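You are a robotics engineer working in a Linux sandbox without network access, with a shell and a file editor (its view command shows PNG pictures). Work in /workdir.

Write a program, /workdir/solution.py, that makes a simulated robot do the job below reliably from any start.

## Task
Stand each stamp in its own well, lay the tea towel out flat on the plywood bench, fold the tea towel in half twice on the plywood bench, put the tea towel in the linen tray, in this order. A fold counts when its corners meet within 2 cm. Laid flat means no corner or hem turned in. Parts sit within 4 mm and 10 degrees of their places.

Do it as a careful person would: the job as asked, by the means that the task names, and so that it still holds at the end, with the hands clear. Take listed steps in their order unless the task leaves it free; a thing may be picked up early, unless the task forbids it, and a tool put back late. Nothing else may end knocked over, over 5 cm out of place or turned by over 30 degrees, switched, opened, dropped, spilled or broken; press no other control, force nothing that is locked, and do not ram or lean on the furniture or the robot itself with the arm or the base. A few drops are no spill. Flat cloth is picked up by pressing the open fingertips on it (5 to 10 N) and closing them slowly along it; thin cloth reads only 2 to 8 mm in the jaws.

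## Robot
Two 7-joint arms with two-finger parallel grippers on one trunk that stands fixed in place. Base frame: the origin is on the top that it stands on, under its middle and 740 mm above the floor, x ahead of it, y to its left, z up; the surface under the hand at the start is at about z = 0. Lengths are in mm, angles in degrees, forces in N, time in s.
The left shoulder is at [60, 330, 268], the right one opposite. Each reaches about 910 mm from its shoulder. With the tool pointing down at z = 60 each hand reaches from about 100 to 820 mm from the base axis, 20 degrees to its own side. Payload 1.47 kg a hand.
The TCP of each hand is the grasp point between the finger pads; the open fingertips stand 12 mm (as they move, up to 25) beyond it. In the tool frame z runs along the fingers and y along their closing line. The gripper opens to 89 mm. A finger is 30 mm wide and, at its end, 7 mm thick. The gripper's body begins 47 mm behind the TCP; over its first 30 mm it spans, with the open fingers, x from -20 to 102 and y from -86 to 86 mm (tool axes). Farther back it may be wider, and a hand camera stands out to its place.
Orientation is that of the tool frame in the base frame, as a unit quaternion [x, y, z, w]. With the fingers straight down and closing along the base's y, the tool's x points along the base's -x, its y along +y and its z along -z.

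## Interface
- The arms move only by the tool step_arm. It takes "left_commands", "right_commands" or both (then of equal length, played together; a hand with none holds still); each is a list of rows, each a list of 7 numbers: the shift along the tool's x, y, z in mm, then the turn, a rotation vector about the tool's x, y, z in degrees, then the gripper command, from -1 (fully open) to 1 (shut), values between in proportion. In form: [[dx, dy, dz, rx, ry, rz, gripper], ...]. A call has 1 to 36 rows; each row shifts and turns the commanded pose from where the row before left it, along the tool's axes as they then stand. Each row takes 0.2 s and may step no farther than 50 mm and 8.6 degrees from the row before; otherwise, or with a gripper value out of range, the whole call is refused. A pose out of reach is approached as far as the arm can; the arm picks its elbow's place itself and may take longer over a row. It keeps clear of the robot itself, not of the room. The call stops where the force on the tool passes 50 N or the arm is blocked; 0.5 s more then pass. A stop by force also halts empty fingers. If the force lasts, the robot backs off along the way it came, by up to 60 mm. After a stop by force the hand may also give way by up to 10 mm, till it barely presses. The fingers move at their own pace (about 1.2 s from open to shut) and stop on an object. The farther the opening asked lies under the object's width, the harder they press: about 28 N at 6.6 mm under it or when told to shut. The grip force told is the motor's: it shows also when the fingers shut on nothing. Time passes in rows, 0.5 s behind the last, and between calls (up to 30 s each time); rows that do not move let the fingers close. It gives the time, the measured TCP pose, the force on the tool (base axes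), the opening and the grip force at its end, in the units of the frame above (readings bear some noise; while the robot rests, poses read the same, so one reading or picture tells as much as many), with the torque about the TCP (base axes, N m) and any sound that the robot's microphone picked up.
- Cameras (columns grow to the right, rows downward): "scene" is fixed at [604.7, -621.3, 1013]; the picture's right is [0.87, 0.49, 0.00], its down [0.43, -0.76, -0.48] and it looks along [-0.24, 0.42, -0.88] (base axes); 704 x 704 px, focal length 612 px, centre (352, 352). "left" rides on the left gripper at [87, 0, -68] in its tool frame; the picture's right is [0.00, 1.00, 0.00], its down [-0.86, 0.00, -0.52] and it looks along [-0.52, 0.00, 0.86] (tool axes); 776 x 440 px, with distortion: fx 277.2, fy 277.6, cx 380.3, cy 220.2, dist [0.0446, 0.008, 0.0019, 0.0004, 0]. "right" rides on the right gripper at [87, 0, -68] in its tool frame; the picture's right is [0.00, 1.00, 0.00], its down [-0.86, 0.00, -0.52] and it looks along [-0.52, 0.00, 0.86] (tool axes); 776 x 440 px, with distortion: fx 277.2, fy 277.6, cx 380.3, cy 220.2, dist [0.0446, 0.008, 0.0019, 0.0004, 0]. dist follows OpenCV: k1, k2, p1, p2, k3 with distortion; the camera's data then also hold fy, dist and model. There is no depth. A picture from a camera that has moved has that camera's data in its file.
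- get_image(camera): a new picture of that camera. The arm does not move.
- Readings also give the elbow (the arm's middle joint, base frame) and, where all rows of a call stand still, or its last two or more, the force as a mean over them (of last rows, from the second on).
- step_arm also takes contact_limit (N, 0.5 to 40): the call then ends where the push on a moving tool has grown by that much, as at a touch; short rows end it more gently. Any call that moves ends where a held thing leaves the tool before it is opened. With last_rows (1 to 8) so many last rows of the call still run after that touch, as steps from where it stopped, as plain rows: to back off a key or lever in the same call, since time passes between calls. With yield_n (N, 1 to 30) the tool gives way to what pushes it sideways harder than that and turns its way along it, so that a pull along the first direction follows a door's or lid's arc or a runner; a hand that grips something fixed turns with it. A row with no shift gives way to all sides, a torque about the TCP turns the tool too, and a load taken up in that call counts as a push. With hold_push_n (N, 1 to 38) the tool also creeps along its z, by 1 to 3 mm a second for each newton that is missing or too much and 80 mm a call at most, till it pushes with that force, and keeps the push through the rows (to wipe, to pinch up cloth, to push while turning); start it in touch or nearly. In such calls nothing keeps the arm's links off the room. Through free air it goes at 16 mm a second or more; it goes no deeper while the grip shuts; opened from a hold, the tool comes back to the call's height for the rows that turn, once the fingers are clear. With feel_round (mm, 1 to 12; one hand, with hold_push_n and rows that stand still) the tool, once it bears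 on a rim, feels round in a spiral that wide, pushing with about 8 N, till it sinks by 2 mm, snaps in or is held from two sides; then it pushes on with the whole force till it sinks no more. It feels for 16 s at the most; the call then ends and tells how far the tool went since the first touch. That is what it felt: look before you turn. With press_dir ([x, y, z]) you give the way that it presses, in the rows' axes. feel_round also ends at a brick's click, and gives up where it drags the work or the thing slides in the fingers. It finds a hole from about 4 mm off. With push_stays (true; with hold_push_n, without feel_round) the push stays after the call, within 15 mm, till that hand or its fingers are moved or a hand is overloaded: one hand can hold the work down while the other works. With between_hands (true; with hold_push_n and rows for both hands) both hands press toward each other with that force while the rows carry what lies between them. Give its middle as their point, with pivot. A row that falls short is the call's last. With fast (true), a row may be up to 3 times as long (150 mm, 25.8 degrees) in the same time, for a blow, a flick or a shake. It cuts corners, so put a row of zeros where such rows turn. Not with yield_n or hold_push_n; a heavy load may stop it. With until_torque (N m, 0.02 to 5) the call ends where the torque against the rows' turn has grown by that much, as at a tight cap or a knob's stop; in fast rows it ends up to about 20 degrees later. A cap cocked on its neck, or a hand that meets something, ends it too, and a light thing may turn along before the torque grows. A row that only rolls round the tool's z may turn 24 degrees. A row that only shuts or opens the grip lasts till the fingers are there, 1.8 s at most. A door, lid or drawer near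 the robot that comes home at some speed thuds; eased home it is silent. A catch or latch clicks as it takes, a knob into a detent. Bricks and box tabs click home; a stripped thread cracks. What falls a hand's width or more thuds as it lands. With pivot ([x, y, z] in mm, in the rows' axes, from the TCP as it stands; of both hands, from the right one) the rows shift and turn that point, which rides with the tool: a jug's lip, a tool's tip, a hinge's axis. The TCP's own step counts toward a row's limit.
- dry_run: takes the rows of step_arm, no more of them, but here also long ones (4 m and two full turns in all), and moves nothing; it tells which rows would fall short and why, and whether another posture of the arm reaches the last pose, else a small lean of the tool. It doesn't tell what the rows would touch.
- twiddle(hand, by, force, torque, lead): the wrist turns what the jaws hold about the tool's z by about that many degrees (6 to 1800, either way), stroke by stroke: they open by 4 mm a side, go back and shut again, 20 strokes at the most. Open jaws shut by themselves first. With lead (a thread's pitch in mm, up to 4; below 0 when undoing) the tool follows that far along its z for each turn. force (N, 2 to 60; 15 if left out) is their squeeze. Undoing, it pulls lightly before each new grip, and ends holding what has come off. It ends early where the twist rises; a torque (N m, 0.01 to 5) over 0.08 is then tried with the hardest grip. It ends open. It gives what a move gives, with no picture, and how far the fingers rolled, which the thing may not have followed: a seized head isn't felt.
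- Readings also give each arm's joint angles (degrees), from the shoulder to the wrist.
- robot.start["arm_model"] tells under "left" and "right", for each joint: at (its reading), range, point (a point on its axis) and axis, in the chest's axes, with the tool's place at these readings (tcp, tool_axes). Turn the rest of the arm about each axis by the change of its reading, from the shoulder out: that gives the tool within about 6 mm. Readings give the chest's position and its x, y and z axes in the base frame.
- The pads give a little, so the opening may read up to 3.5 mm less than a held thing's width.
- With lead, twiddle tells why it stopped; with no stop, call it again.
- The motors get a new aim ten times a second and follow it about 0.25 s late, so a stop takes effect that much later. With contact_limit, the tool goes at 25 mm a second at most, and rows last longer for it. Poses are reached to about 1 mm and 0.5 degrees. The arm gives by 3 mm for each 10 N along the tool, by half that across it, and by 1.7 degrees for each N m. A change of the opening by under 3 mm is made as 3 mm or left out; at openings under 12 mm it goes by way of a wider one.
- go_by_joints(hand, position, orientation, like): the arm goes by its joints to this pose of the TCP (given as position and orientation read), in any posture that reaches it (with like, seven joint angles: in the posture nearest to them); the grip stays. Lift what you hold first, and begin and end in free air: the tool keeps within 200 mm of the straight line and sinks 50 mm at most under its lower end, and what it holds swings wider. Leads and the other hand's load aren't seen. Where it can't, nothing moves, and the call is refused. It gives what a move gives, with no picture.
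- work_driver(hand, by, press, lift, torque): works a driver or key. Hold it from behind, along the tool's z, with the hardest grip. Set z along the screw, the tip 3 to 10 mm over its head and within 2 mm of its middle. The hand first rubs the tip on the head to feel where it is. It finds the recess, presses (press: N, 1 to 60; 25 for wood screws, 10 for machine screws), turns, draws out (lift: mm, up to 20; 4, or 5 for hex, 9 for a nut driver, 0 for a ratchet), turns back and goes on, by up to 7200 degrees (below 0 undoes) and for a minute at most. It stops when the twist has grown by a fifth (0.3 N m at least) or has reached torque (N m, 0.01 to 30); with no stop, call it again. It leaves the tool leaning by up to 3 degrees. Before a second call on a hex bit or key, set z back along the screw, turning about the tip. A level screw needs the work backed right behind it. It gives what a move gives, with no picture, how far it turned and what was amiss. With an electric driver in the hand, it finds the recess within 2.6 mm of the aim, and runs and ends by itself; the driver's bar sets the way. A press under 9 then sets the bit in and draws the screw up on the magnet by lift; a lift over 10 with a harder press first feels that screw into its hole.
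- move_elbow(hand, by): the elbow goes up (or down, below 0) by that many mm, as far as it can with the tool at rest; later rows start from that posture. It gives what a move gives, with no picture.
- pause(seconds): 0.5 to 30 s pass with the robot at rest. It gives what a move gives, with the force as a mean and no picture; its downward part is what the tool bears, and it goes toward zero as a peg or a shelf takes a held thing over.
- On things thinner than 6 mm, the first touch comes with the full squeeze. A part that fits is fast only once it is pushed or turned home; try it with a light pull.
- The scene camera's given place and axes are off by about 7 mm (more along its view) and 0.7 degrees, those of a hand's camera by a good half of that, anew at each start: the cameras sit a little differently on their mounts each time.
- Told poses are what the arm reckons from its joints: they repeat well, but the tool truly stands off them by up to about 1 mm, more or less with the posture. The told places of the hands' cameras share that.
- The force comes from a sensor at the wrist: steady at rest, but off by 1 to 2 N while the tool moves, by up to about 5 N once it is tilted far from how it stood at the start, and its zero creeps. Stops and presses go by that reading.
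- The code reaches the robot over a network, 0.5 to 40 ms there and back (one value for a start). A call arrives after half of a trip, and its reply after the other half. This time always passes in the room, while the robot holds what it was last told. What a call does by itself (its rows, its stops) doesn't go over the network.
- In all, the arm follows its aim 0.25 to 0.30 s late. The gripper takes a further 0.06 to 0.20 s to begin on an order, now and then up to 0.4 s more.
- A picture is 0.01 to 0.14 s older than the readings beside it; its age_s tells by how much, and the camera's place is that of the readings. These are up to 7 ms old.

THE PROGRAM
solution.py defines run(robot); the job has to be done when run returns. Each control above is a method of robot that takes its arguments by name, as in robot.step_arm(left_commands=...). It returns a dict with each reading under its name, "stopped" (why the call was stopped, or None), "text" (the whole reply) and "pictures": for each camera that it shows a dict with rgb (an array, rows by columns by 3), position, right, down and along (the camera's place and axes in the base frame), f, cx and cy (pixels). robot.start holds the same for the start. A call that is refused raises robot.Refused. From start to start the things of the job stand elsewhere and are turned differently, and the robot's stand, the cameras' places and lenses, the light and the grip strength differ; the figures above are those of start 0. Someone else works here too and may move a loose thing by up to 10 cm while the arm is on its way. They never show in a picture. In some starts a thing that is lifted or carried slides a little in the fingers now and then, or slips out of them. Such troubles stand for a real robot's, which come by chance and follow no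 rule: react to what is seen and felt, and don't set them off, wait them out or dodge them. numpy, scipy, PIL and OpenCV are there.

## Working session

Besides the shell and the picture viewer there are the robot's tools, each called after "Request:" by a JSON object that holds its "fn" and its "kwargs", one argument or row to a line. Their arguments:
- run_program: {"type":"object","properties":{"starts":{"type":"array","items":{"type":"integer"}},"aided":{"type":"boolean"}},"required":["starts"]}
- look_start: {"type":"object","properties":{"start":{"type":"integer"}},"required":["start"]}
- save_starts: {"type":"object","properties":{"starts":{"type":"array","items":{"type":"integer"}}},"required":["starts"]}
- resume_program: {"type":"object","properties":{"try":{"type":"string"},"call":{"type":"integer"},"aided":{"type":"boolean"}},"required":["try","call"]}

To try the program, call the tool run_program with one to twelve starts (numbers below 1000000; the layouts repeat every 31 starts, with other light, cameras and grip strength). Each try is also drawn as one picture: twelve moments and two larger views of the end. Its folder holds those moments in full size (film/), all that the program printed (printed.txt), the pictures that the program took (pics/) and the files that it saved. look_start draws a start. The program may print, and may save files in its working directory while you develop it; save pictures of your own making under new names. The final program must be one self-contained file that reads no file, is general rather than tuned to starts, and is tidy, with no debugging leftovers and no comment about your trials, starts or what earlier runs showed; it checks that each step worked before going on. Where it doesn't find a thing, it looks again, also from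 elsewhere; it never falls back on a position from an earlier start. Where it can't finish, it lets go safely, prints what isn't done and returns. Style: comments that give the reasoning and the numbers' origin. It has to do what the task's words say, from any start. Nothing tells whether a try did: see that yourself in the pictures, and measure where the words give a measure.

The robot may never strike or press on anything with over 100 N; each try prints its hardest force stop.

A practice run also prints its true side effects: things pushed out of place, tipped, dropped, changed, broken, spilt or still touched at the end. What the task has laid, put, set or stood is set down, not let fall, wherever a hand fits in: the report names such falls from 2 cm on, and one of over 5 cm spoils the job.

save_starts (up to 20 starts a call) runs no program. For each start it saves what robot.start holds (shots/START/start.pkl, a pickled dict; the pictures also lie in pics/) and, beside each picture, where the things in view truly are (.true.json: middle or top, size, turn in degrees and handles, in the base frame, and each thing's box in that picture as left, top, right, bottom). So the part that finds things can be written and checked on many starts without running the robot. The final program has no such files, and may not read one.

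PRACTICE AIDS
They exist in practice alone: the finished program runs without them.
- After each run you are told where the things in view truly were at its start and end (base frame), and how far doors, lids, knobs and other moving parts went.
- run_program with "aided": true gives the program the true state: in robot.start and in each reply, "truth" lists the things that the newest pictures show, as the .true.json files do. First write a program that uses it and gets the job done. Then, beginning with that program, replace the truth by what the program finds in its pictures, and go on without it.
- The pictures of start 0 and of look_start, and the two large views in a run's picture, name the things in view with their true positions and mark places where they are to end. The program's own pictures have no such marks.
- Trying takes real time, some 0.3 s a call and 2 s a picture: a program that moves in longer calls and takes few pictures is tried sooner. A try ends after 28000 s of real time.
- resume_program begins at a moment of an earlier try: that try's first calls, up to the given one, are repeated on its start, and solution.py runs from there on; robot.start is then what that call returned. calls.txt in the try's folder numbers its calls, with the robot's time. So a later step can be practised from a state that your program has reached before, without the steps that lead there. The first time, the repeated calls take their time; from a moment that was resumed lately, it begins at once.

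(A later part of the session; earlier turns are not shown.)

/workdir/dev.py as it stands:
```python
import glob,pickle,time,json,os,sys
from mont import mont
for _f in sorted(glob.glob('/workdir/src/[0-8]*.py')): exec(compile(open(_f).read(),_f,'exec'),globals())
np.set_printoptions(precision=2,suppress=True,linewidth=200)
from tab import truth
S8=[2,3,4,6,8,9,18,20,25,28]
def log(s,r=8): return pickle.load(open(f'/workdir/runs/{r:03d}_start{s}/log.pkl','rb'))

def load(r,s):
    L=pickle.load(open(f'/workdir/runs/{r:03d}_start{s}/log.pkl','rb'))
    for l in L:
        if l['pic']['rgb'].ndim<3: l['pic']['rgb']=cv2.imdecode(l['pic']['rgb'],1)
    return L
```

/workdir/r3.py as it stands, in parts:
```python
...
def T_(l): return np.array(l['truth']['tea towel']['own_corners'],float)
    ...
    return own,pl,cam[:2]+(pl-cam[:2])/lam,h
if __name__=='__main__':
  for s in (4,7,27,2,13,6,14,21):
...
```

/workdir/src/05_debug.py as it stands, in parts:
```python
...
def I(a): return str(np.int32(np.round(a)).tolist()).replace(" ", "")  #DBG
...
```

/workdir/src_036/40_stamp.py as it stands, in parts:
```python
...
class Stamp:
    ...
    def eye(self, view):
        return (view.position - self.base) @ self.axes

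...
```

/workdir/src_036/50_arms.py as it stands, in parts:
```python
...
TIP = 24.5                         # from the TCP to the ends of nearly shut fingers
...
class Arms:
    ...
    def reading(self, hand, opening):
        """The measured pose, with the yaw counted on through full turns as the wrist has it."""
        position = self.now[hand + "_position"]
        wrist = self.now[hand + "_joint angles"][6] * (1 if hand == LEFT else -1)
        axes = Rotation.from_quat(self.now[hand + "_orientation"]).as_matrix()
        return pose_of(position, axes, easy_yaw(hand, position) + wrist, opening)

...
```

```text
truly, at the end (base frame, mm): round stamp middle [311.0, 123.0, 43.0], turned -104.0 degrees; square stamp middle [311.0, 177.0, 43.0], turned -90.0 degrees; triangle stamp middle [309.0, 231.0, 43.0], turned 90.0 degrees; hexagon stamp middle [310.0, 285.0, 43.0], turned 91.0 degrees; oblong stamp middle [367.0, 124.0, 43.0], turned 90.0 degrees; oval stamp middle [367.0, 178.0, 43.0], turned 90.0 degrees; diamond stamp middle [366.0, 231.0, 43.0], turned 93.0 degrees; pentagon stamp middle [364.0, 285.0, 43.0], turned 91.0 degrees; tea towel middle [374.0, -432.0, 9.0], its own corners [[483.0, -365.0, 10.0], [482.0, -384.0, 14.0], [490.0, -372.0, 5.0], [485.0, -376.0, 7.0]], 27% lying open; plywood bench top [186.0, -140.0, 0.0], turned 90.0 degrees; linen tray top [372.0, -447.0, 4.0], turned 80.0 degrees; stamp holder middle [338.0, 204.0, 18.0], turned 90.0 degrees; stamp board middle [406.0, 205.0, 5.0], turned 90.0 degrees; linen tray middle [372.0, -447.0, 13.0], turned 80.0 degrees
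seated 8 322.2
flat? inf 8 False 0.4 [-91,-139,-396,-351] 340.5
EXP tucked [103,7] [8,33] true [64,7]
flat? inf 25 False 0.73 [-285,-41,-59,-229] 387.8
EXP hang slant 22.6
flat? 63.9 35 True 1.0 [22,-416,-416,19] 461.2
flat? 5.5 35 False 1.0 [-21,-458,-460,-23] 488.9
EXP slant 24.9 true 23.4 [438,437,309,308] [[-1,0],[-1,1],[3,0],[-1,3]] 488.9
EXP slant -4.3 true -4.3 [428,436,314,305] [[-1,-1],[-3,0],[1,1],[-1,3]] 517.1
EXP hang slant 3.6
EXP apex 10 [[-14,147],[-27,-160]] true [[-1,0],[0,-1]]
   over [-30,-15] 5
EXP lay [0,0] miss [-4,7] 575.5
EXP apex 10 [[-12,147],[-29,-161]] true [[-1,-1],[1,0]]
   over [-25,-21] 5
EXP lay [3,-6] miss [-4,3] 583.4
EXP F1 left [-1,-5,2] right [0,-8,1]
EXP F1seen [332,218] fold [3,1] true-est [[0,-1],[-5,0]] [5,0,2] [7,2,1]
EXP apex 6 [[-281,101],[-294,-115]] true [[-7,-3],[0,-5]]
   over [[-4,-5],[-7,-5]] slid -11.3
EXP lay [0,0] miss [7,-5] 682.2
EXP apex 6 [[-269,101],[-304,-113]] true [[-8,-2],[-1,-4]]
   over [[-16,-2],[-17,-2]] slid -8.666666666666668
EXP lay [-6,4] miss [-7,-2] 690.6
EXP apex 6 [[-260,100],[-312,-111]] true [[-8,-1],[-1,-4]]
   over [[-5,2],[-7,3]] slid -3.3333333333333335
EXP lay [0,6] miss [-2,2] 699.0
EXP F2 D [7,0,-2] A [15,1,3] B [-2,0,6] MAX 17
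EXP F2seen [224,164] [17, 6, 14, 12, 9, 6] true-est [[6,17],[1,0],[4,9],[2,3]] 6
EXP T D [4,5,-2] A [-4,10,3] B [-2,-8,7] MAX 19
EXP in tray 6 [-23.8 -31.  -17.1 -21.4]
Done.

start 131: the program ran to its end; ended at 933 s after 463 calls; force stops 0; side effects: linen tray is still touched; picture: runs/036_start131/film.png
truly, at the start (base frame, mm): round stamp middle [562.0, 399.0, 13.0], turned 62.0 degrees; square stamp middle [515.0, 110.0, 35.0], turned -85.0 degrees; triangle stamp middle [576.0, 235.0, 35.0], turned 90.0 degrees; hexagon stamp middle [581.0, 115.0, 35.0], turned 90.0 degrees; oblong stamp middle [525.0, 234.0, 35.0], turned -130.0 degrees; oval stamp middle [511.0, 57.0, 26.0], turned 104.0 degrees; diamond stamp middle [581.0, 175.0, 35.0], turned 90.0 degrees; pentagon stamp middle [509.0, 297.0, 35.0], turned 90.0 degrees; tea towel middle [373.0, -159.0, 12.0], its own corners [[527.0, -160.0, 1.0], [484.0, -75.0, 29.0], [223.0, -107.0, 1.0], [256.0, -214.0, 1.0]], 41% lying open; plywood bench top [236.0, -140.0, 0.0], turned 90.0 degrees; linen tray top [483.0, -491.0, 4.0], turned 95.0 degrees; stamp holder middle [386.0, 205.0, 18.0], turned 90.0 degrees; stamp board middle [456.0, 205.0, 5.0], turned 90.0 degrees; linen tray middle [483.0, -491.0, 13.0], turned 95.0 degrees
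truly, at the end (base frame, mm): round stamp middle [360.0, 123.0, 43.0], turned -92.0 degrees; square stamp middle [360.0, 177.0, 43.0], turned -90.0 degrees; triangle stamp middle [358.0, 231.0, 43.0], turned 90.0 degrees; hexagon stamp middle [360.0, 286.0, 43.0], turned 91.0 degrees; oblong stamp middle [416.0, 123.0, 43.0], turned -89.0 degrees; oval stamp middle [416.0, 177.0, 43.0], turned 90.0 degrees; diamond stamp middle [415.0, 232.0, 43.0], turned 90.0 degrees; pentagon stamp middle [414.0, 286.0, 43.0], turned 89.0 degrees; tea towel middle [488.0, -467.0, 9.0], its own corners [[564.0, -386.0, 44.0], [583.0, -403.0, 23.0], [583.0, -382.0, 5.0], [574.0, -405.0, 16.0]], 26% lying open; plywood bench top [236.0, -140.0, 0.0], turned 90.0 degrees; linen tray top [487.0, -490.0, 4.0], turned 93.0 degrees; linen tray middle [487.0, -490.0, 13.0], turned 93.0 degrees; stamp holder middle [387.0, 205.0, 18.0], turned 90.0 degrees; stamp board middle [456.0, 205.0, 5.0], turned 90.0 degrees; crayon box middle [393.0, -428.0, -252.0], turned 92.0 degrees; kit goods tray middle [331.0, -475.0, -262.0], turned 90.0 degrees
truly, parts that move: brown carton right bottom flap turns from 90 (shut) to 0 (open) degrees: -0 at the start, -0 to -0 on the way, -0 at the end; brown carton back bottom flap turns from 90 (shut) to 0 (open) degrees: 0 at the start, 0 to 0 on the way, 0 at the end; brown carton front bottom flap turns from 90 (shut) to 0 (open) degrees: 0 at the start, 0 to 0 on the way, 0 at the end; brown carton left bottom flap turns from 90 (shut) to 0 (open) degrees: 0 at the start, 0 to 0 on the way, 0 at the end
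TROUBLE oblong stopped in row 6 (left hand): the held thing left the tool; the commanded pose is now the measured one [ 453.9  161.7  140.  -223.9    0.1   -0.1    0. ]
seated 8 349.6
flat? inf 7 False 0.41 [-128,-172,-432,-400] 367.1
EXP tug [27,29] [5,130] 1 [0 4 2 1 0 0 2] 2 1
flat? inf 15 False 0.6 [-130,-168,-428,-406] 392.2
EXP tucked [23,-9] [0,17] true [37,-10]
flat? inf 28 False 0.76 [-342,-44,-54,-254] 441.2
EXP hang slant 35.7
flat? 65.7 35 True 1.0 [22,-408,-428,-2] 515.9
flat? 9.2 35 False 1.0 [-16,-452,-472,-48] 545.4
EXP slant 21.7 true 35.6 [437,425,297,303] [[-12,-7],[1,1],[-1,0],[0,2]] 545.4
EXP slant 2.0 true 14.6 [431,424,301,306] [[-12,-9],[-1,0],[0,-1],[-1,1]] 575.6
EXP hang slant 27.3
EXP apex 10 [[-21,166],[-27,-141]] true [[-3,0],[-1,3]]
   over [-28,8] 5
EXP lay [0,0] miss [9,14] 636.7
EXP apex 10 [[-10,165],[-37,-141]] true [[-4,1],[0,3]]
   over [-20,-3] 5
EXP lay [-7,-11] miss [7,8] 645.8
EXP apex 10 [[-9,165],[-39,-141]] true [[-4,1],[0,3]]
   over [-24,-21] 5
EXP lay [-13,-18] miss [-4,3] 653.6
EXP F1 left [-3,-25,10] right [0,-22,0]
EXP F1seen [337,218] fold [-1,0] true-est [[1,-6],[-8,1]] [25,1,10] [21,5,0]
EXP apex 6 [[-276,91],[-282,-123]] true [[-18,-8],[9,-10]]
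   over [[-1,-4],[-1,-4]] slid -8.0
EXP lay [0,0] miss [7,-4] 752.5
EXP apex 6 [[-265,90],[-294,-122]] true [[-19,-6],[7,-10]]
   over [[-6,-2],[-7,-2]] slid -8.833333333333332
EXP lay [-6,3] miss [2,-2] 760.8
EXP F2 D [26,4,-9] A [30,10,1] B [6,12,8] MAX 31
EXP F2seen [221,161] [26, 27, 30, 29, 13, 15] true-est [[-1,27],[-3,2],[-8,25],[-15,0]] 5
EXP T D [9,23,-11] A [-9,19,28] B [9,2,8] MAX 43
EXP in tray 6 [-30.7 -25.   -9.1 -26.6]
TIMEOUT

start 125: the program ran to its end; ended at 831 s after 411 calls; force stops 0; side effects: none; picture: runs/036_start125/film.png
truly, at the start (base frame, mm): round stamp middle [518.0, 496.0, 26.0], turned 115.0 degrees; square stamp middle [490.0, 279.0, 35.0], turned 107.0 degrees; triangle stamp middle [576.0, 385.0, 35.0], turned 90.0 degrees; hexagon stamp middle [581.0, 265.0, 35.0], turned 90.0 degrees; oblong stamp middle [505.0, 363.0, 35.0], turned 14.0 degrees; oval stamp middle [557.0, 205.0, 26.0], turned -67.0 degrees; diamond stamp middle [581.0, 325.0, 35.0], turned 90.0 degrees; pentagon stamp middle [483.0, 435.0, 35.0], turned -127.0 degrees; tea towel middle [384.0, 16.0, 12.0], its own corners [[527.0, 66.0, 1.0], [458.0, 139.0, 35.0], [224.0, 19.0, 1.0], [292.0, -79.0, 1.0]], 40% lying open; plywood bench top [236.0, 10.0, 0.0], turned 90.0 degrees; linen tray top [459.0, -359.0, 4.0], turned 115.0 degrees; stamp holder middle [386.0, 355.0, 18.0], turned 90.0 degrees; stamp board middle [456.0, 355.0, 5.0], turned 90.0 degrees
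truly, at the end (base frame, mm): round stamp middle [361.0, 274.0, 43.0], turned 95.0 degrees; square stamp middle [361.0, 328.0, 43.0], turned 90.0 degrees; triangle stamp middle [359.0, 382.0, 43.0], turned 90.0 degrees; hexagon stamp middle [360.0, 435.0, 43.0], turned 91.0 degrees; oblong stamp middle [417.0, 274.0, 43.0], turned 91.0 degrees; oval stamp middle [417.0, 328.0, 43.0], turned -90.0 degrees; diamond stamp middle [416.0, 382.0, 43.0], turned 91.0 degrees; pentagon stamp middle [417.0, 435.0, 43.0], turned -127.0 degrees; tea towel middle [455.0, -347.0, 13.0], its own corners [[534.0, -242.0, 6.0], [529.0, -250.0, 5.0], [516.0, -246.0, 10.0], [518.0, -240.0, 8.0]], 26% lying open; plywood bench top [236.0, 10.0, 0.0], turned 90.0 degrees; linen tray top [459.0, -359.0, 4.0], turned 115.0 degrees; stamp holder middle [388.0, 355.0, 18.0], turned 90.0 degrees; stamp board middle [456.0, 355.0, 5.0], turned 90.0 degrees; linen tray middle [459.0, -359.0, 13.0], turned 115.0 degrees
seated 8 301.6
flat? inf 10 False 0.4 [-128,-198,-432,-364] 320.0
EXP tucked [106,7] [8,33] true [62,3]
flat? inf 16 False 0.71 [-278,-44,-68,-190] 374.0
EXP hang slant 27.2
flat? 66.5 35 True 1.0 [26,-414,-424,13] 447.6
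flat? 5.8 35 False 1.0 [-18,-458,-468,-30] 482.0
EXP slant 27.4 true 28.6 [441,437,306,306] [[-1,1],[-3,-1],[-1,-2],[0,0]] 482.0
EXP slant -7.3 true -5.2 [430,433,309,307] [[-1,-2],[-3,0],[-1,-2],[-1,-1]] 508.4
EXP hang slant 8.2
EXP apex 10 [[-19,143],[-22,-166]] true [[-2,-3],[-2,-3]]
   over [-6,-28] 5
EXP lay [0,0] miss [2,-5] 569.5
EXP apex 10 [[-21,143],[-18,-166]] true [[-2,-3],[-3,-2]]
   over [-12,-24] 5
EXP lay [-2,4] miss [1,-2] 577.3
EXP F1 left [5,4,1] right [3,5,1]
EXP F1seen [329,220] fold [-1,-1] true-est [[3,0],[-1,-1]] [-4,4,1] [-5,2,1]
EXP apex 6 [[-291,121],[-281,-97]] true [[4,3],[8,-3]]
   over [[-13,10],[-12,11]] slid 8.833333333333332
EXP lay [0,0] miss [-22,10] 675.4
EXP apex 6 [[-304,120],[-265,-95]] true [[4,4],[10,-2]]
   over [[1,3],[1,4]] slid 7.666666666666667
EXP lay [12,-8] miss [-7,3] 683.8
EXP apex 6 [[-314,117],[-254,-93]] true [[3,5],[10,-1]]
   over [[7,0],[7,0]] slid 6.5
EXP lay [18,-11] miss [0,0] 692.2
EXP F2 D [-5,-8,-2] A [9,-15,1] B [9,-21,4] MAX 23
EXP F2seen [228,160] [8, 6, 17, 19, 22, 15] true-est [[11,-7],[3,-10],[-7,6],[-1,5]] 6
EXP T D [-8,-5,-1] A [-14,9,2] B [-18,4,4] MAX 18
EXP in tray 6 [-20.7 -30.6 -30.6 -21. ]
Done.

start 151: the program ran to its end; ended at 931 s after 464 calls; force stops 0; side effects: none; picture: runs/036_start151/film.png
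truly, at the start (base frame, mm): round stamp middle [581.0, 445.0, 35.0], turned 90.0 degrees; square stamp middle [577.0, 169.0, 12.0], turned -127.0 degrees; triangle stamp middle [592.0, 385.0, 35.0], turned 65.0 degrees; hexagon stamp middle [510.0, 201.0, 26.0], turned -179.0 degrees; oblong stamp middle [511.0, 390.0, 35.0], turned 90.0 degrees; oval stamp middle [484.0, 256.0, 35.0], turned -58.0 degrees; diamond stamp middle [594.0, 334.0, 35.0], turned -98.0 degrees; pentagon stamp middle [590.0, 497.0, 26.0], turned 59.0 degrees; tea towel middle [408.0, -16.0, 12.0], its own corners [[551.0, 20.0, 1.0], [501.0, 96.0, 37.0], [252.0, 16.0, 1.0], [299.0, -91.0, 1.0]], 40% lying open; plywood bench top [236.0, 10.0, 0.0], turned 90.0 degrees; linen tray top [445.0, -329.0, 4.0], turned 66.0 degrees; stamp holder middle [386.0, 355.0, 18.0], turned 90.0 degrees; stamp board middle [456.0, 355.0, 5.0], turned 90.0 degrees
truly, at the end (base frame, mm): round stamp middle [361.0, 274.0, 43.0], turned 89.0 degrees; square stamp middle [360.0, 327.0, 43.0], turned -90.0 degrees; triangle stamp middle [359.0, 381.0, 43.0], turned 90.0 degrees; hexagon stamp middle [359.0, 435.0, 43.0], turned -151.0 degrees; oblong stamp middle [417.0, 275.0, 43.0], turned 90.0 degrees; oval stamp middle [417.0, 328.0, 43.0], turned -89.0 degrees; diamond stamp middle [416.0, 382.0, 43.0], turned -90.0 degrees; pentagon stamp middle [414.0, 436.0, 43.0], turned 90.0 degrees; tea towel middle [380.0, 59.0, 13.0], its own corners [[418.0, 104.0, 39.0], [426.0, 89.0, 19.0], [395.0, 109.0, 30.0], [404.0, 108.0, 31.0]], 17% lying open; plywood bench top [236.0, 10.0, 0.0], turned 90.0 degrees; linen tray top [445.0, -329.0, 4.0], turned 66.0 degrees; stamp holder middle [388.0, 355.0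, 18.0], turned 90.0 degrees; stamp board middle [456.0, 355.0, 5.0], turned 90.0 degrees; linen tray middle [445.0, -329.0, 13.0], turned 66.0 degrees
truly, parts that move: brown carton right bottom flap turns from 90 (shut) to 0 (open) degrees: -0 at the start, -0 to -0 on the way, -0 at the end; brown carton back bottom flap turns from 90 (shut) to 0 (open) degrees: 0 at the start, 0 to 0 on the way, 0 at the end; brown carton front bottom flap turns from 90 (shut) to 0 (open) degrees: 0 at the start, 0 to 0 on the way, 0 at the end; brown carton left bottom flap turns from 90 (shut) to 0 (open) degrees: 0 at the start, 0 to 0 on the way, 0 at the end
seated 8 331.4
flat? inf 6 False 0.4 [-103,-153,-402,-355] 350.3
EXP tug [20,30] [-20,129] 1 [0 3 1 0 0 0 1] 2 0
flat? inf 16 False 0.61 [-103,-160,-425,-358] 377.8
EXP tucked [24,-9] [0,17] true [48,-19]
flat? inf 20 False 0.74 [-362,-77,-57,-246] 435.9
EXP hang slant 16.6
flat? 64.8 35 True 1.0 [23,-413,-422,13] 511.9
flat? 6.0 35 False 1.0 [-21,-456,-465,-30] 541.7
EXP slant 27.8 true 20.0 [435,435,304,305] [[-7,-4],[0,-1],[1,0],[0,3]] 541.7
EXP slant -3.9 true -10.7 [423,433,308,303] [[-5,-5],[1,-1],[2,0],[0,3]] 569.0
EXP hang slant 12.3
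EXP apex 10 [[-20,141],[-21,-167]] true [[2,-1],[0,1]]
   over [-6,-32] 5
EXP lay [0,0] miss [0,-7] 631.7
EXP apex 10 [[-26,141],[-13,-167]] true [[2,-1],[-1,1]]
   over [-11,-28] 5
EXP lay [0,5] miss [0,-4] 640.6
EXP F1 left [1,7,8] right [2,7,1]
EXP F1seen [328,217] fold [-1,1] true-est [[6,3],[0,-1]] [-7,1,7] [-7,2,1]
EXP apex 6 [[-295,116],[-280,-99]] true [[6,6],[14,3]]
   over [[17,12],[16,14]] slid 15.555555555555555
EXP lay [0,0] miss [1,12] 741.9
EXP apex 6 [[-313,114],[-268,-97]] true [[4,6],[13,4]]
   over [[15,2],[15,4]] slid 6.5
EXP lay [-1,-10] miss [9,2] 750.3
EXP apex 6 [[-324,111],[-261,-96]] true [[5,7],[15,6]]
   over [[-14,-4],[-14,-4]] slid -1.0
EXP lay [-8,-12] miss [-13,-4] 758.7
EXP apex 6 [[-327,109],[-254,-95]] true [[5,7],[14,6]]
   over [[-4,-1],[-3,-1]] slid 2.0
EXP lay [3,-8] miss [-6,-1] 767.0
EXP apex 6 [[-332,107],[-246,-92]] true [[4,7],[14,8]]
   over [[1,-1],[2,-1]] slid 2.0
EXP lay [7,-7] miss [-1,-1] 775.1
EXP F2 D [-10,-3,-6] A [1,-12,-2] B [1,-16,-1] MAX 17
EXP F2seen [227,161] [11, 5, 11, 17, 16, 13] true-est [[12,2],[7,-6],[-4,7],[1,5]] 6
TROUBLE 2 stopped in row 3 (right hand): the arm was blocked (forearm on something outside); the commanded pose is now the measure 877.5
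TROUBLE 2 the tea towel wasn't found 916.6
TIMEOUT

start 128: the program ran to its end; ended at 932 s after 473 calls; force stops 0; side effects: none; picture: runs/036_start128/film.png
truly, at the start (base frame, mm): round stamp middle [511.0, 290.0, 35.0], turned -172.0 degrees; square stamp middle [475.0, 225.0, 35.0], turned -134.0 degrees; triangle stamp middle [611.0, 285.0, 35.0], turned 0.0 degrees; hexagon stamp middle [581.0, 165.0, 35.0], turned 90.0 degrees; oblong stamp middle [576.0, 424.0, 9.0], turned 109.0 degrees; oval stamp middle [491.0, 145.0, 35.0], turned 1.0 degrees; diamond stamp middle [581.0, 225.0, 35.0], turned 90.0 degrees; pentagon stamp middle [504.0, 429.0, 11.0], turned -5.0 degrees; tea towel middle [433.0, -143.0, 12.0], its own corners [[590.0, -165.0, 1.0], [557.0, -67.0, 30.0], [296.0, -74.0, 1.0], [307.0, -183.0, 1.0]], 41% lying open; plywood bench top [236.0, -90.0, 0.0], turned 90.0 degrees; linen tray top [439.0, -366.0, 4.0], turned 86.0 degrees; stamp holder middle [386.0, 255.0, 18.0], turned 90.0 degrees; stamp board middle [456.0, 255.0, 5.0], turned 90.0 degrees; linen tray middle [439.0, -366.0, 13.0], turned 86.0 degrees
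truly, at the end (base frame, mm): round stamp middle [359.0, 174.0, 43.0], turned 168.0 degrees; square stamp middle [359.0, 228.0, 43.0], turned 180.0 degrees; triangle stamp middle [366.0, 286.0, 43.0], turned -29.0 degrees; hexagon stamp middle [360.0, 336.0, 43.0], turned 90.0 degrees; oblong stamp middle [414.0, 174.0, 43.0], turned -90.0 degrees; oval stamp middle [415.0, 228.0, 43.0], turned 90.0 degrees; diamond stamp middle [415.0, 281.0, 43.0], turned 90.0 degrees; pentagon stamp middle [415.0, 337.0, 43.0], turned 18.0 degrees; tea towel middle [515.0, -56.0, 5.0], its own corners [[626.0, -35.0, 12.0], [630.0, -8.0, 11.0], [642.0, -15.0, 3.0], [638.0, -24.0, 1.0]], 27% lying open; plywood bench top [236.0, -90.0, 0.0], turned 90.0 degrees; linen tray top [439.0, -390.0, 4.0], turned 86.0 degrees; stamp holder middle [387.0, 255.0, 18.0], turned 90.0 degrees; stamp board middle [456.0, 255.0, 5.0], turned 90.0 degrees; linen tray middle [439.0, -390.0, 13.0], turned 86.0 degrees
seated 8 345.6
flat? inf 5 False 0.41 [-66,-98,-360,-348] 383.5
EXP tug [37,30] [20,128] 1 [0 4 2 0 0 1 1] 2 1
flat? inf 14 False 0.61 [-64,-88,-342,-354] 407.4
EXP tucked [19,-12] [0,14] true [27,-16]
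flat? inf 29 False 0.77 [-330,-46,-54,-282] 453.2
EXP hang slant 30.1
flat? inf 30 True 0.92 [19,-360,-346,14] 526.0
flat? inf 30 False 0.92 [-20,-400,-384,-26] 553.8
EXP hang slant 20.1
flat? 74.6 35 True 0.98 [-418,18,30,-404] 624.5
flat? 6.3 35 False 1.0 [-476,-38,-24,-462] 657.9
EXP slant 25.4 true 22.0 [438,438,308,311] [[-2,-2],[0,0],[0,-2],[2,3]] 657.9
EXP slant -3.2 true -7.6 [433,428,307,312] [[1,-2],[-1,-1],[0,0],[4,3]] 683.6
EXP hang slant 13.4
EXP apex 10 [[-25,149],[-17,-162]] true [[1,-1],[-3,0]]
   over [0,-22] 5
EXP lay [0,0] miss [8,-5] 743.4
EXP apex 10 [[-30,149],[-11,-162]] true [[2,-1],[-5,0]]
   over [-5,-20] 5
EXP lay [-7,4] miss [7,-3] 752.2
EXP apex 10 [[-34,149],[-8,-162]] true [[2,-1],[-4,1]]
   over [-15,-25] 5
EXP lay [-12,7] miss [-1,-1] 759.9
EXP F1 left [0,11,2] right [3,13,1]
EXP F1seen [324,218] fold [-3,-2] true-est [[5,2],[0,-3]] [-10,-1,2] [-13,1,1]
EXP apex 6 [[-286,93],[-274,-119]] true [[2,4],[12,4]]
   over [[21,4],[18,5]] slid -2.0
EXP lay [0,0] miss [23,4] 855.5
EXP apex 6 [[-288,94],[-279,-119]] true [[1,3],[11,4]]
   over [[8,1],[4,2]] slid -5.5
EXP lay [-12,-3] miss [13,1] 863.4
EXP apex 6 [[-286,95],[-283,-118]] true [[1,3],[11,2]]
   over [[-3,-1],[-6,1]] slid -6.5
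EXP lay [-23,-3] miss [4,-1] 871.3
EXP F2 D [-11,-1,-2] A [4,-13,8] B [-24,-9,9] MAX 28
EXP F2seen [196,164] [27, 10, 19, 16, 27, 20] true-est [[-11,-19],[-7,8],[5,1],[1,-8]] 4
TIMEOUT

start 126: the program ran to its end; ended at 931 s after 460 calls; force stops 0; side effects: printed towel is still touched; picture: runs/036_start126/film.png
truly, at the start (base frame, mm): round stamp middle [452.0, 418.0, 35.0], turned 136.0 degrees; square stamp middle [492.0, 161.0, 26.0], turned 165.0 degrees; triangle stamp middle [551.0, 374.0, 35.0], turned 43.0 degrees; hexagon stamp middle [541.0, 145.0, 26.0], turned -82.0 degrees; oblong stamp middle [519.0, 451.0, 30.0], turned -179.0 degrees; oval stamp middle [517.0, 235.0, 35.0], turned -99.0 degrees; diamond stamp middle [531.0, 275.0, 35.0], turned 90.0 degrees; pentagon stamp middle [434.0, 342.0, 35.0], turned -168.0 degrees; tea towel middle [335.0, -72.0, 12.0], its own corners [[482.0, -33.0, 2.0], [425.0, 42.0, 38.0], [177.0, -36.0, 1.0], [229.0, -141.0, 1.0]], 40% lying open; plywood bench top [186.0, -40.0, 0.0], turned 90.0 degrees; linen tray top [420.0, -326.0, 4.0], turned 81.0 degrees; stamp board middle [406.0, 305.0, 5.0], turned 90.0 degrees; stamp holder middle [336.0, 305.0, 18.0], turned 90.0 degrees
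truly, at the end (base frame, mm): round stamp middle [311.0, 224.0, 43.0], turned 112.0 degrees; square stamp middle [311.0, 278.0, 43.0], turned -179.0 degrees; triangle stamp middle [310.0, 332.0, 43.0], turned 90.0 degrees; hexagon stamp middle [311.0, 387.0, 43.0], turned -90.0 degrees; oblong stamp middle [368.0, 225.0, 43.0], turned 91.0 degrees; oval stamp middle [367.0, 279.0, 43.0], turned -90.0 degrees; diamond stamp middle [366.0, 332.0, 43.0], turned 90.0 degrees; pentagon stamp middle [366.0, 385.0, 43.0], turned 163.0 degrees; tea towel middle [261.0, 33.0, 12.0], its own corners [[347.0, 82.0, 1.0], [345.0, 70.0, 9.0], [355.0, 64.0, 6.0], [335.0, 133.0, 27.0]], 18% lying open; plywood bench top [186.0, -40.0, 0.0], turned 90.0 degrees; linen tray top [419.0, -349.0, 4.0], turned 81.0 degrees; stamp holder middle [339.0, 306.0, 18.0], turned 90.0 degrees; stamp board middle [406.0, 305.0, 5.0], turned 90.0 degrees; linen tray middle [419.0, -349.0, 13.0], turned 81.0 degrees
seated 8 269.7
flat? inf 6 False 0.4 [-124,-181,-429,-377] 309.5
EXP tug [17,27] [-24,128] 1 [0 3 1 1 0 0 1] 3 0
flat? inf 14 False 0.61 [-129,-193,-465,-387] 336.2
EXP tucked [20,-10] [0,16] true [42,-11]
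flat? inf 19 False 0.72 [-368,-99,-51,-237] 392.4
EXP tucked [-52,-52] [8,8] true [-68,84]
flat? inf 19 False 0.75 [-38,-261,-258,-38] 435.0
EXP hang slant 32.0
flat? 69.7 35 True 0.99 [-404,29,23,-415] 508.0
flat? 6.2 35 False 1.0 [-461,-24,-34,-471] 538.1
EXP slant 26.9 true 20.6 [439,438,307,305] [[1,-3],[-4,1],[4,-2],[0,0]] 538.1
EXP slant -9.0 true -11.3 [433,428,306,308] [[-1,-2],[-2,-1],[3,-3],[0,0]] 568.6
EXP hang slant 12.1
EXP apex 10 [[-14,159],[-21,-152]] true [[-2,-2],[1,-1]]
   over [-25,0] 5
EXP lay [0,0] miss [6,10] 628.4
EXP apex 10 [[-9,159],[-24,-152]] true [[-2,-1],[1,-1]]
   over [-12,-7] 5
EXP lay [-5,-8] miss [9,4] 636.1
EXP apex 10 [[-9,159],[-24,-152]] true [[-2,-1],[1,-1]]
   over [-12,-13] 5
EXP lay [-12,-11] miss [6,2] 643.7
EXP apex 10 [[-10,159],[-23,-152]] true [[-1,-1],[0,-1]]
   over [-17,-19] 5
EXP lay [-17,-13] miss [1,1] 651.4
EXP F1 left [-4,-10,4] right [1,-7,11]
EXP F1seen [326,220] fold [-1,-5] true-est [[1,-7],[-1,-1]] [11,-2,4] [5,3,10]
EXP apex 6 [[-285,117],[-277,-101]] true [[-6,-6],[6,-8]]
   over [[12,6],[13,6]] slid 5.6000000000000005
EXP lay [0,0] miss [6,6] 745.1
EXP apex 6 [[-294,117],[-267,-100]] true [[-6,-7],[6,-8]]
   over [[6,1],[8,1]] slid 5.666666666666667
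EXP lay [-5,-4] miss [1,1] 753.2
EXP F2 D [12,1,-5] A [3,-2,7] B [-3,-8,19] MAX 29
TROUBLE 2 the tea towel doesn't lie folded 803.0
flat? inf None True 0.24 [-37,-39,-40,-47] 821.2
EXP tug [-215,0] [-130,-3] 4 [0 0 0 0 1 0 0] 0 0
flat? inf 6 False 0.25 [-194,-196,-198,-202] 841.8
EXP tug [-40,-52] [130,4] 1 [1 1 1 0 0 0 0] 0 1
flat? inf None False 0.2 [-175,-174,-169,-103] 870.5
EXP tug [62,-56] [-78,104] 1 [0 1 1 0 0 0 0] 0 1
flat? inf None False 0.17 [-176,-176,-163,-159] 898.2
EXP tug [-109,-24] [-130,-9] 1 [0 1 1 0 0 0 0] 0 0
flat? inf None False 0.18 [-259,-261,-251,-271] 923.5
EXP tug [-73,21] [129,-14] 2 [0 0 1 0 0 0 0] 0 0
TIMEOUT

start 145: the program ran to its end; ended at 895 s after 438 calls; force stops 0; side effects: none; picture: runs/036_start145/film.png
truly, at the start (base frame, mm): round stamp middle [598.0, 340.0, 35.0], turned 81.0 degrees; square stamp middle [556.0, 107.0, 26.0], turned 48.0 degrees; triangle stamp middle [520.0, 243.0, 35.0], turned -142.0 degrees; hexagon stamp middle [581.0, 165.0, 35.0], turned 90.0 degrees; oblong stamp middle [511.0, 290.0, 35.0], turned 90.0 degrees; oval stamp middle [499.0, 140.0, 35.0], turned -155.0 degrees; diamond stamp middle [584.0, 235.0, 35.0], turned 7.0 degrees; pentagon stamp middle [570.0, 441.0, 11.0], turned 19.0 degrees; tea towel middle [372.0, -99.0, 13.0], its own corners [[528.0, -70.0, 1.0], [467.0, 7.0, 32.0], [216.0, -72.0, 1.0], [265.0, -177.0, 1.0]], 41% lying open; plywood bench top [236.0, -90.0, 0.0], turned 90.0 degrees; linen tray top [416.0, -408.0, 4.0], turned 78.0 degrees; stamp holder middle [386.0, 255.0, 18.0], turned 90.0 degrees; stamp board middle [456.0, 255.0, 5.0], turned 90.0 degrees
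truly, at the end (base frame, mm): round stamp middle [359.0, 175.0, 43.0], turned 51.0 degrees; square stamp middle [359.0, 228.0, 43.0], turned 90.0 degrees; triangle stamp middle [366.0, 278.0, 43.0], turned -150.0 degrees; hexagon stamp middle [359.0, 336.0, 43.0], turned 90.0 degrees; oblong stamp middle [416.0, 176.0, 43.0], turned 91.0 degrees; oval stamp middle [415.0, 229.0, 43.0], turned -91.0 degrees; diamond stamp middle [415.0, 282.0, 43.0], turned 91.0 degrees; pentagon stamp middle [416.0, 338.0, 43.0], turned -53.0 degrees; tea towel middle [429.0, -404.0, 11.0], its own corners [[540.0, -346.0, 6.0], [541.0, -357.0, 5.0], [535.0, -349.0, 12.0], [538.0, -350.0, 10.0]], 25% lying open; plywood bench top [236.0, -90.0, 0.0], turned 90.0 degrees; linen tray top [416.0, -409.0, 4.0], turned 78.0 degrees; stamp holder middle [387.0, 256.0, 18.0], turned 90.0 degrees; stamp board middle [456.0, 255.0, 5.0], turned 90.0 degrees; linen tray middle [416.0, -409.0, 13.0], turned 78.0 degrees
seated 8 331.4
flat? inf 7 False 0.41 [-126,-187,-438,-389] 350.4
EXP tug [16,30] [-26,127] 2 [0 1 3 0 0 1 1] 2 0
flat? inf 18 False 0.61 [-124,-211,-467,-396] 378.0
EXP tucked [11,-8] [37,18] true [17,-17]
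flat? inf 14 False 0.7 [-201,-52,-45,-233] 432.4
EXP hang slant 19.4
flat? 65.5 35 True 1.0 [24,-413,-424,13] 509.3
flat? 5.9 35 False 1.0 [-18,-456,-466,-30] 535.5
EXP slant 25.8 true 19.2 [438,436,309,304] [[-7,-4],[-1,1],[1,-2],[2,2]] 535.5
EXP slant -0.1 true -8.1 [427,433,311,306] [[-6,-4],[0,0],[0,0],[3,0]] 561.6
EXP met 678.0 stopped in row 8 (left hand): the force on the tool changed by as much as was asked; the commanded pose now lies on the row's line, as far along as the tool got [[ 677.8   83.4]
 [ 677.9 -218.9]] -19.789101133714233
EXP hang slant 8.3
EXP apex 10 [[-16,144],[-13,-164]] true [[1,1],[-1,1]]
   over [-14,-40] 5
EXP lay [0,0] miss [-8,-7] 628.7
EXP apex 10 [[-23,144],[-5,-163]] true [[2,1],[0,1]]
   over [-16,-32] 5
EXP lay [6,5] miss [-5,-3] 639.0
EXP apex 10 [[-27,144],[-1,-163]] true [[2,1],[0,1]]
   over [-15,-27] 5
EXP lay [10,8] miss [-2,-2] 646.9
EXP F1 left [-1,8,2] right [0,6,2]
EXP F1seen [326,219] fold [4,2] true-est [[8,0],[1,-1]] [-7,0,0] [-7,-2,2]
EXP apex 6 [[-297,120],[-278,-97]] true [[7,1],[15,0]]
   over [[4,8],[7,8]] slid 11.0
EXP lay [0,0] miss [-7,8] 747.9
EXP apex 6 [[-312,122],[-264,-91]] true [[7,2],[16,2]]
   over [[5,1],[6,1]] slid 7.444444444444445
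EXP lay [6,-7] miss [-2,1] 756.4
EXP F2 D [-9,-2,-1] A [0,-4,3] B [2,-6,5] MAX 13
EXP F2seen [224,165] [9, 1, 6, 12, 7, 11] true-est [[2,5],[-1,-4],[-3,7],[-3,6]] 6
EXP T D [3,-11,-1] A [-1,-4,4] B [-4,-4,6] MAX 12
EXP in tray 6 [-23.9 -23.8 -24.5 -33.5]
Done.

start 137: the program ran to its end; ended at 926 s after 448 calls; force stops 0; side effects: none; picture: runs/036_start137/film.png
truly, at the start (base frame, mm): round stamp middle [607.0, 372.0, 35.0], turned 45.0 degrees; square stamp middle [479.0, 225.0, 35.0], turned 1.0 degrees; triangle stamp middle [576.0, 285.0, 35.0], turned 90.0 degrees; hexagon stamp middle [583.0, 113.0, 26.0], turned -144.0 degrees; oblong stamp middle [511.0, 290.0, 35.0], turned 90.0 degrees; oval stamp middle [485.0, 160.0, 35.0], turned 64.0 degrees; diamond stamp middle [581.0, 225.0, 35.0], turned 90.0 degrees; pentagon stamp middle [540.0, 434.0, 13.0], turned -169.0 degrees; tea towel middle [468.0, -107.0, 10.0], its own corners [[620.0, -90.0, 1.0], [569.0, -7.0, 29.0], [314.0, -79.0, 1.0], [359.0, -184.0, 1.0]], 41% lying open; plywood bench top [236.0, -90.0, 0.0], turned 90.0 degrees; linen tray top [428.0, -390.0, 4.0], turned 104.0 degrees; stamp holder middle [386.0, 255.0, 18.0], turned 90.0 degrees; stamp board middle [456.0, 255.0, 5.0], turned 90.0 degrees
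truly, at the end (base frame, mm): round stamp middle [360.0, 174.0, 43.0], turned 27.0 degrees; square stamp middle [360.0, 229.0, 43.0], turned 0.0 degrees; triangle stamp middle [358.0, 283.0, 43.0], turned 89.0 degrees; hexagon stamp middle [360.0, 336.0, 43.0], turned -151.0 degrees; oblong stamp middle [416.0, 174.0, 43.0], turned 90.0 degrees; oval stamp middle [416.0, 228.0, 43.0], turned 90.0 degrees; diamond stamp middle [416.0, 283.0, 43.0], turned 90.0 degrees; pentagon stamp middle [414.0, 336.0, 43.0], turned 90.0 degrees; tea towel middle [416.0, -400.0, 14.0], its own corners [[507.0, -295.0, 12.0], [504.0, -289.0, 6.0], [501.0, -290.0, 5.0], [422.0, -506.0, 59.0]], 29% lying open; plywood bench top [236.0, -90.0, 0.0], turned 90.0 degrees; linen tray top [429.0, -395.0, 4.0], turned 104.0 degrees; stamp holder middle [388.0, 255.0, 18.0], turned 90.0 degrees; stamp board middle [456.0, 255.0, 5.0], turned 90.0 degrees; linen tray middle [429.0, -395.0, 13.0], turned 104.0 degrees
seated 8 323.3
flat? inf 9 True 0.41 [-37,-88,-343,-298] 362.4
EXP tucked [106,4] [8,30] true [61,5]
flat? inf 26 False 0.74 [-290,-39,-60,-266] 410.0
EXP tucked [-52,-52] [8,8] true [-98,110]
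flat? inf 18 False 0.75 [-34,-257,-260,-43] 453.8
EXP hang slant 25.0
flat? 73.6 35 True 0.98 [-410,28,31,-407] 527.6
flat? 5.2 35 False 1.0 [-467,-29,-23,-463] 560.9
EXP slant 26.0 true 22.7 [438,440,311,312] [[-2,0],[-2,1],[-2,0],[2,3]] 560.9
EXP slant -2.6 true -7.1 [433,426,309,314] [[-3,0],[-2,-1],[-1,2],[1,3]] 587.1
EXP hang slant 8.9
EXP apex 10 [[-19,149],[-14,-162]] true [[-1,0],[-4,1]]
   over [-11,-30] 5
EXP lay [0,0] miss [-1,-4] 647.9
EXP F1 left [3,0,1] right [-3,2,2]
EXP F1seen [332,219] fold [-4,-2] true-est [[-1,0],[-6,3]] [-1,2,1] [-2,-4,2]
EXP apex 6 [[-284,99],[-277,-116]] true [[-1,1],[0,-2]]
   over [[3,-5],[2,-5]] slid -6.888888888888889
EXP lay [0,0] miss [10,-5] 750.9
EXP apex 6 [[-278,100],[-281,-115]] true [[-2,1],[-1,-2]]
   over [[-6,-2],[-7,-2]] slid 0.0
EXP lay [-8,4] miss [-6,-2] 759.2
EXP apex 6 [[-277,101],[-281,-114]] true [[-2,1],[-1,-2]]
   over [[-2,1],[-3,2]] slid 1.0
EXP lay [-3,6] miss [-3,1] 767.3
EXP F2 D [-2,-3,-2] A [-3,5,2] B [-8,6,11] MAX 16
EXP F2seen [226,159] [11, 4, 17, 5, 14, 9] true-est [[-3,-3],[-2,3],[-7,6],[-11,5]] 6
EXP T D [-129,-190,54] A [3,0,1] B [5,-6,7] MAX 237
EXP in tray 6 [-11.9 -32.9 -28.2 -16.3]
Done.

start 147: the program ran to its end; ended at 911 s after 442 calls; force stops 0; side effects: none; picture: runs/036_start147/film.png
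truly, at the start (base frame, mm): round stamp middle [554.0, 322.0, 35.0], turned 136.0 degrees; square stamp middle [470.0, 164.0, 35.0], turned -173.0 degrees; triangle stamp middle [526.0, 235.0, 35.0], turned 90.0 degrees; hexagon stamp middle [531.0, 115.0, 35.0], turned 90.0 degrees; oblong stamp middle [504.0, 277.0, 35.0], turned -96.0 degrees; oval stamp middle [534.0, 50.0, 26.0], turned 98.0 degrees; diamond stamp middle [424.0, 58.0, 26.0], turned -109.0 degrees; pentagon stamp middle [453.0, 285.0, 35.0], turned 7.0 degrees; tea towel middle [336.0, -171.0, 12.0], its own corners [[497.0, -185.0, 1.0], [451.0, -94.0, 35.0], [188.0, -92.0, 1.0], [213.0, -217.0, 1.0]], 41% lying open; plywood bench top [186.0, -140.0, 0.0], turned 90.0 degrees; linen tray top [358.0, -465.0, 4.0], turned 92.0 degrees; stamp holder middle [336.0, 205.0, 18.0], turned 90.0 degrees; stamp board middle [406.0, 205.0, 5.0], turned 90.0 degrees
truly, at the end (base frame, mm): round stamp middle [309.0, 125.0, 43.0], turned 110.0 degrees; square stamp middle [309.0, 177.0, 43.0], turned -180.0 degrees; triangle stamp middle [308.0, 232.0, 43.0], turned 90.0 degrees; hexagon stamp middle [309.0, 286.0, 43.0], turned 90.0 degrees; oblong stamp middle [366.0, 125.0, 43.0], turned -90.0 degrees; oval stamp middle [365.0, 178.0, 43.0], turned 90.0 degrees; diamond stamp middle [365.0, 231.0, 43.0], turned -90.0 degrees; pentagon stamp middle [364.0, 288.0, 43.0], turned 17.0 degrees; tea towel middle [370.0, -457.0, 13.0], its own corners [[467.0, -385.0, 17.0], [465.0, -384.0, 9.0], [461.0, -381.0, 6.0], [474.0, -399.0, 13.0]], 25% lying open; plywood bench top [186.0, -140.0, 0.0], turned 90.0 degrees; linen tray top [358.0, -465.0, 4.0], turned 92.0 degrees; stamp holder middle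 [337.0, 205.0, 18.0], turned 90.0 degrees; stamp board middle [406.0, 205.0, 5.0], turned 90.0 degrees; linen tray middle [358.0, -465.0, 13.0], turned 92.0 degrees
seated 8 266.2
flat? inf 6 False 0.41 [-109,-155,-418,-393] 284.6
EXP tug [29,16] [7,130] 1 [0 3 1 0 0 1 0] 3 0
flat? inf 13 False 0.61 [-109,-148,-421,-400] 313.2
EXP tucked [20,-10] [0,16] true [29,-14]
flat? inf 26 False 0.74 [-347,-45,-61,-261] 361.4
EXP hang slant 36.3
flat? inf 30 True 0.92 [21,-358,-348,4] 437.9
flat? inf 30 False 0.92 [-21,-401,-383,-39] 466.3
EXP hang slant 18.8
flat? 59.6 35 True 1.0 [-408,14,22,-405] 537.9
flat? 14.3 35 False 1.0 [-458,-35,-24,-445] 570.2
EXP slant 23.5 true 27.8 [423,421,293,309] [[-2,-1],[-1,2],[2,-16],[6,2]] 570.2
EXP slant -1.0 true 0.5 [418,425,302,308] [[-1,0],[0,0],[0,-13],[5,2]] 596.4
EXP hang slant 5.2
EXP apex 10 [[-32,148],[-30,-168]] true [[5,-10],[4,3]]
   over [1,-13] 5
EXP lay [0,0] miss [13,-3] 656.4
EXP apex 10 [[-36,149],[-24,-168]] true [[5,-11],[0,2]]
   over [-8,-20] 5
EXP lay [-11,2] miss [5,-2] 664.3
EXP F1 left [-5,6,-3] right [-9,3,6]
EXP F1seen [330,220] fold [1,4] true-est [[3,5],[-1,4]] [-6,-7,-3] [-3,-10,6]
EXP apex 6 [[-285,98],[-283,-112]] true [[0,2],[7,8]]
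   over [[13,-2],[8,0]] slid 1.0
EXP lay [0,0] miss [12,-2] 762.9
EXP apex 6 [[-290,97],[-285,-112]] true [[1,2],[11,8]]
   over [[7,-1],[2,1]] slid 1.0
EXP lay [-9,1] miss [6,-1] 771.0
EXP apex 6 [[-292,98],[-285,-112]] true [[0,2],[12,8]]
   over [[4,0],[0,2]] slid 1.0
EXP lay [-14,3] miss [3,0] 779.0
EXP F2 D [-13,8,3] A [0,5,4] B [3,6,11] MAX 18
EXP F2seen [221,158] [8, 13, 16, 5, 13, 12] true-est [[10,-7],[8,-8],[3,-7],[7,-20]] 6
EXP T D [13,-18,7] A [4,-3,3] B [6,-4,11] MAX 23
EXP in tray 6 [-17.3 -24.8 -30.2 -31.9]
Done.
```

```bash
cd /workdir; cat > s1.py <<'E'
from r3 import *
SS=(124,136,127,131,125,151,128,126,145,137,147)
def tipof(n,h):
    R=Rotation.from_quat(n[h+'_orientation']).as_matrix();return np.array(n[h+'_position'])+TIP*R[:,2],R
if __name__=='__main__':
  for s in SS:
    L=load(36,s);tags=[l.get('tag') for l in L];f=tags.index('folded');f2=tags.index('folded',f+1)
    held=[i for i in range(f,f2) if tags[i]=='held'][-1];ck=[i for i in range(f,f2) if tags[i]=='check'];ap=ck[-1]-1
    th,ta,tc,tf=[T_(L[i]) for i in (held,ap,ck[-1],f2)]
    low=np.argsort(ta[:,2])[:2];hi=np.argsort(ta[:,2])[2:];low=low[np.argsort(tf[low,2])];hi=hi[np.argsort(-tc[hi,0])][::-1]
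    # A is the F1-upper layer
    pair={0:1,1:0,2:3,3:2};hi=np.array([ {0:3,3:0,1:2,2:1}[i] for i in low[::-1]])
    ax=L[ck[-1]]['axes'];M=np.eye(3);M[:2,:2]=ax
    tip,R=tipof(L[ck[-1]]['now'],'left');o=tc[low].mean(0)*[1,1,0]
    print(s,'jaws0',I((th[hi]-tipof(L[held]['now'],'left')[0])@tipof(L[held]['now'],'left')[1]),'jaws1',I((tc[hi]-tip)@R),'| tip',I(M@(tip-o)),'ly',I((tc[low]-o)@M.T),'held',I((tc[hi]-o)@M.T),'-> ly',I((tf[low]-o)@M.T),'held',I((tf[hi]-o)@M.T))
E
python3 s1.py; cat k5.py v1.py | head -50
```

```text
124 jaws0 [[0,1,-7],[-5,1,-25]] jaws1 [[-2,-1,-5],[-8,-1,-24]] | tip [-20,-20,33] ly [[2,1,1],[-2,-1,3]] held [[-21,-16,35],[-23,1,44]] -> ly [[2,1,1],[-2,-1,3]] held [[4,-11,6],[-1,2,14]]
136 jaws0 [[-4,0,-28],[-5,0,-13]] jaws1 [[-5,0,-27],[-3,0,-14]] | tip [-31,-25,34] ly [[2,-2,1],[-2,2,4]] held [[-31,-2,49],[-31,-13,41]] -> ly [[2,-2,1],[-3,3,4]] held [[13,3,6],[-6,-7,8]]
127 jaws0 [[-6,1,-30],[-13,0,-26]] jaws1 [[-12,0,-28],[-15,-1,-21]] | tip [-28,-19,34] ly [[4,0,1],[-4,0,3]] held [[-24,9,45],[-27,6,38]] -> ly [[4,0,1],[-4,0,3]] held [[11,1,6],[-6,-1,9]]
131 jaws0 [[2,0,-32],[-20,-1,-28]] jaws1 [[-7,0,-29],[-24,-1,-23]] | tip [-30,-15,33] ly [[13,1,1],[-13,-1,11]] held [[-29,10,48],[-33,18,32]] -> ly [[12,1,1],[-13,-2,10]] held [[16,8,11],[-8,10,18]]
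125 jaws0 [[-6,0,-23],[-2,0,-19]] jaws1 [[-7,1,-24],[0,0,-20]] | tip [-12,-38,33] ly [[-3,-4,1],[3,4,3]] held [[-19,-17,45],[-16,-25,48]] -> ly [[-3,-4,1],[2,4,3]] held [[10,-11,4],[11,-17,7]]
151 jaws0 [[-5,1,-25],[-1,0,-23]] jaws1 [[-6,1,-25],[2,0,-23]] | tip [-19,-41,34] ly [[-5,-1,1],[5,1,8]] held [[-28,-21,47],[-24,-27,51]] -> ly [[-5,-1,1],[5,2,7]] held [[5,-10,5],[6,-14,6]]
128 jaws0 [[-7,1,-22],[4,-1,-19]] jaws1 [[-9,1,-21],[5,-1,-18]] | tip [-41,-33,33] ly [[-5,-1,1],[5,1,3]] held [[-42,-12,42],[-40,-24,50]] -> ly [[-5,-1,1],[5,1,3]] held [[10,-12,11],[-18,-9,12]]
126 jaws0 [[2,1,-28],[-6,0,-23]] jaws1 [[0,0,-28],[-5,-1,-23]] | tip [-41,-29,33] ly [[6,1,1],[-6,-1,5]] held [[-43,-9,53],[-45,-10,46]] -> ly [[6,1,1],[-6,-1,6]] held [[-3,-2,13],[-9,-9,25]]
145 jaws0 [[-5,1,-26],[1,0,-27]] jaws1 [[-8,0,-26],[2,-1,-26]] | tip [-19,-39,34] ly [[-5,-1,1],[5,1,2]] held [[-26,-16,46],[-24,-23,53]] -> ly [[-5,-1,1],[4,1,2]] held [[4,-3,5],[6,-5,7]]
137 jaws0 [[-3,1,-22],[-2,1,-25]] jaws1 [[-3,1,-23],[-1,0,-25]] | tip [-32,-19,32] ly [[-1,-1,1],[1,1,3]] held [[-32,-1,46],[-32,-1,49]] -> ly [[-1,-1,1],[1,1,3]] held [[-2,7,5],[-7,8,14]]
147 jaws0 [[-4,-1,-34],[-6,0,-23]] jaws1 [[-3,-1,-34],[-8,0,-23]] | tip [-39,-30,33] ly [[7,-3,4],[-7,3,8]] held [[-41,-4,55],[-41,-8,44]] -> ly [[7,-4,5],[-7,3,8]] held [[9,2,16],[6,1,9]]
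from dev import *
ims=[]
for a in sys.argv[1:]:
    r,s,tag,k,cam=a.split(':');L=[l for l in load(int(r),int(s)) if l.get('tag')==tag and l['cam'][0]==cam];l=L[int(k)];im=l['pic']['rgb'][...,::-1]
    if cam=='s':
        t=l['truth'].get('tea towel');v=View(l['pic'],np.zeros(6));p=np.int32(v.project(np.array(t['centre'],float)[None])[0]) if t else [352,352];x,y=np.clip(p[0],170,534),np.clip(p[1],125,579);im=im[y-125:y+125,x-170:x+170]
    else: im=im[:,90:686]
    im=cv2.resize(np.ascontiguousarray(im),(600,443),interpolation=cv2.INTER_CUBIC);cv2.putText(im,a,(3,14),0,.5,(255,0,0));ims.append(im)
mont(ims,3,'v/a.jpg')
# v1.py RUN:start:index ... : top views of S pictures with labels
from dev import *
ims=[];H=230;n=4
for a in sys.argv[1:]:
    r,s,k=a.split(':');L=load(int(r),int(s));b=[t for l in L for n_,t in l['truth'].items() if n_=='stamp board'][0];bc=np.array((b.get('centre') or b['top'])[:2])
    S=[l for l in L if l.get('tag')=='S']
    for k in (range(len(S)) if k=='*' else eval('range(%s)'%k.replace('-',',')) if '-' in k else [int(k)]):
        l=S[k];t=l['truth']['tea towel'];m=np.array(t['centre'][:2]);G=Grid(m-H,m+H,2*H/(1800//n))
        v=View(l['pic'],l.get('mount',np.zeros(6)));im=np.ascontiguousarray(np.uint8(G.draw(v,v.rgb,4.))[::-1,::-1,::-1])
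        def P(c): p=(np.array(c[:2])-G.low)/G.step;return int(im.shape[1]-1-p[1]),int(im.shape[0]-1-p[0])
        for i,c in enumerate(t['own_corners']): cv2.circle(im,P(c),3,(0,0,255),-1);cv2.putText(im,'ABCD'[i],P(c),0,.5,(0,0,255))
        try:
            seen=Sighting(v,[(bc,0.0,BOARD_SIZE)])
            for c in np.flatnonzero(seen.known): cv2.putText(im,'%d%d'%tuple(CELLS[c]),tuple(np.add(P(seen.places[c]),[-8,4])),0,.4,(0,0,0) if seen.shares[c]>.5 else (120,120,120),1)
        except Trouble: pass
        cv2.putText(im,'%s/%s/%d'%(r,s,k),(3,14),0,.5,(255,0,0));ims.append(im)
mont(ims,n,'v/a.jpg')
```

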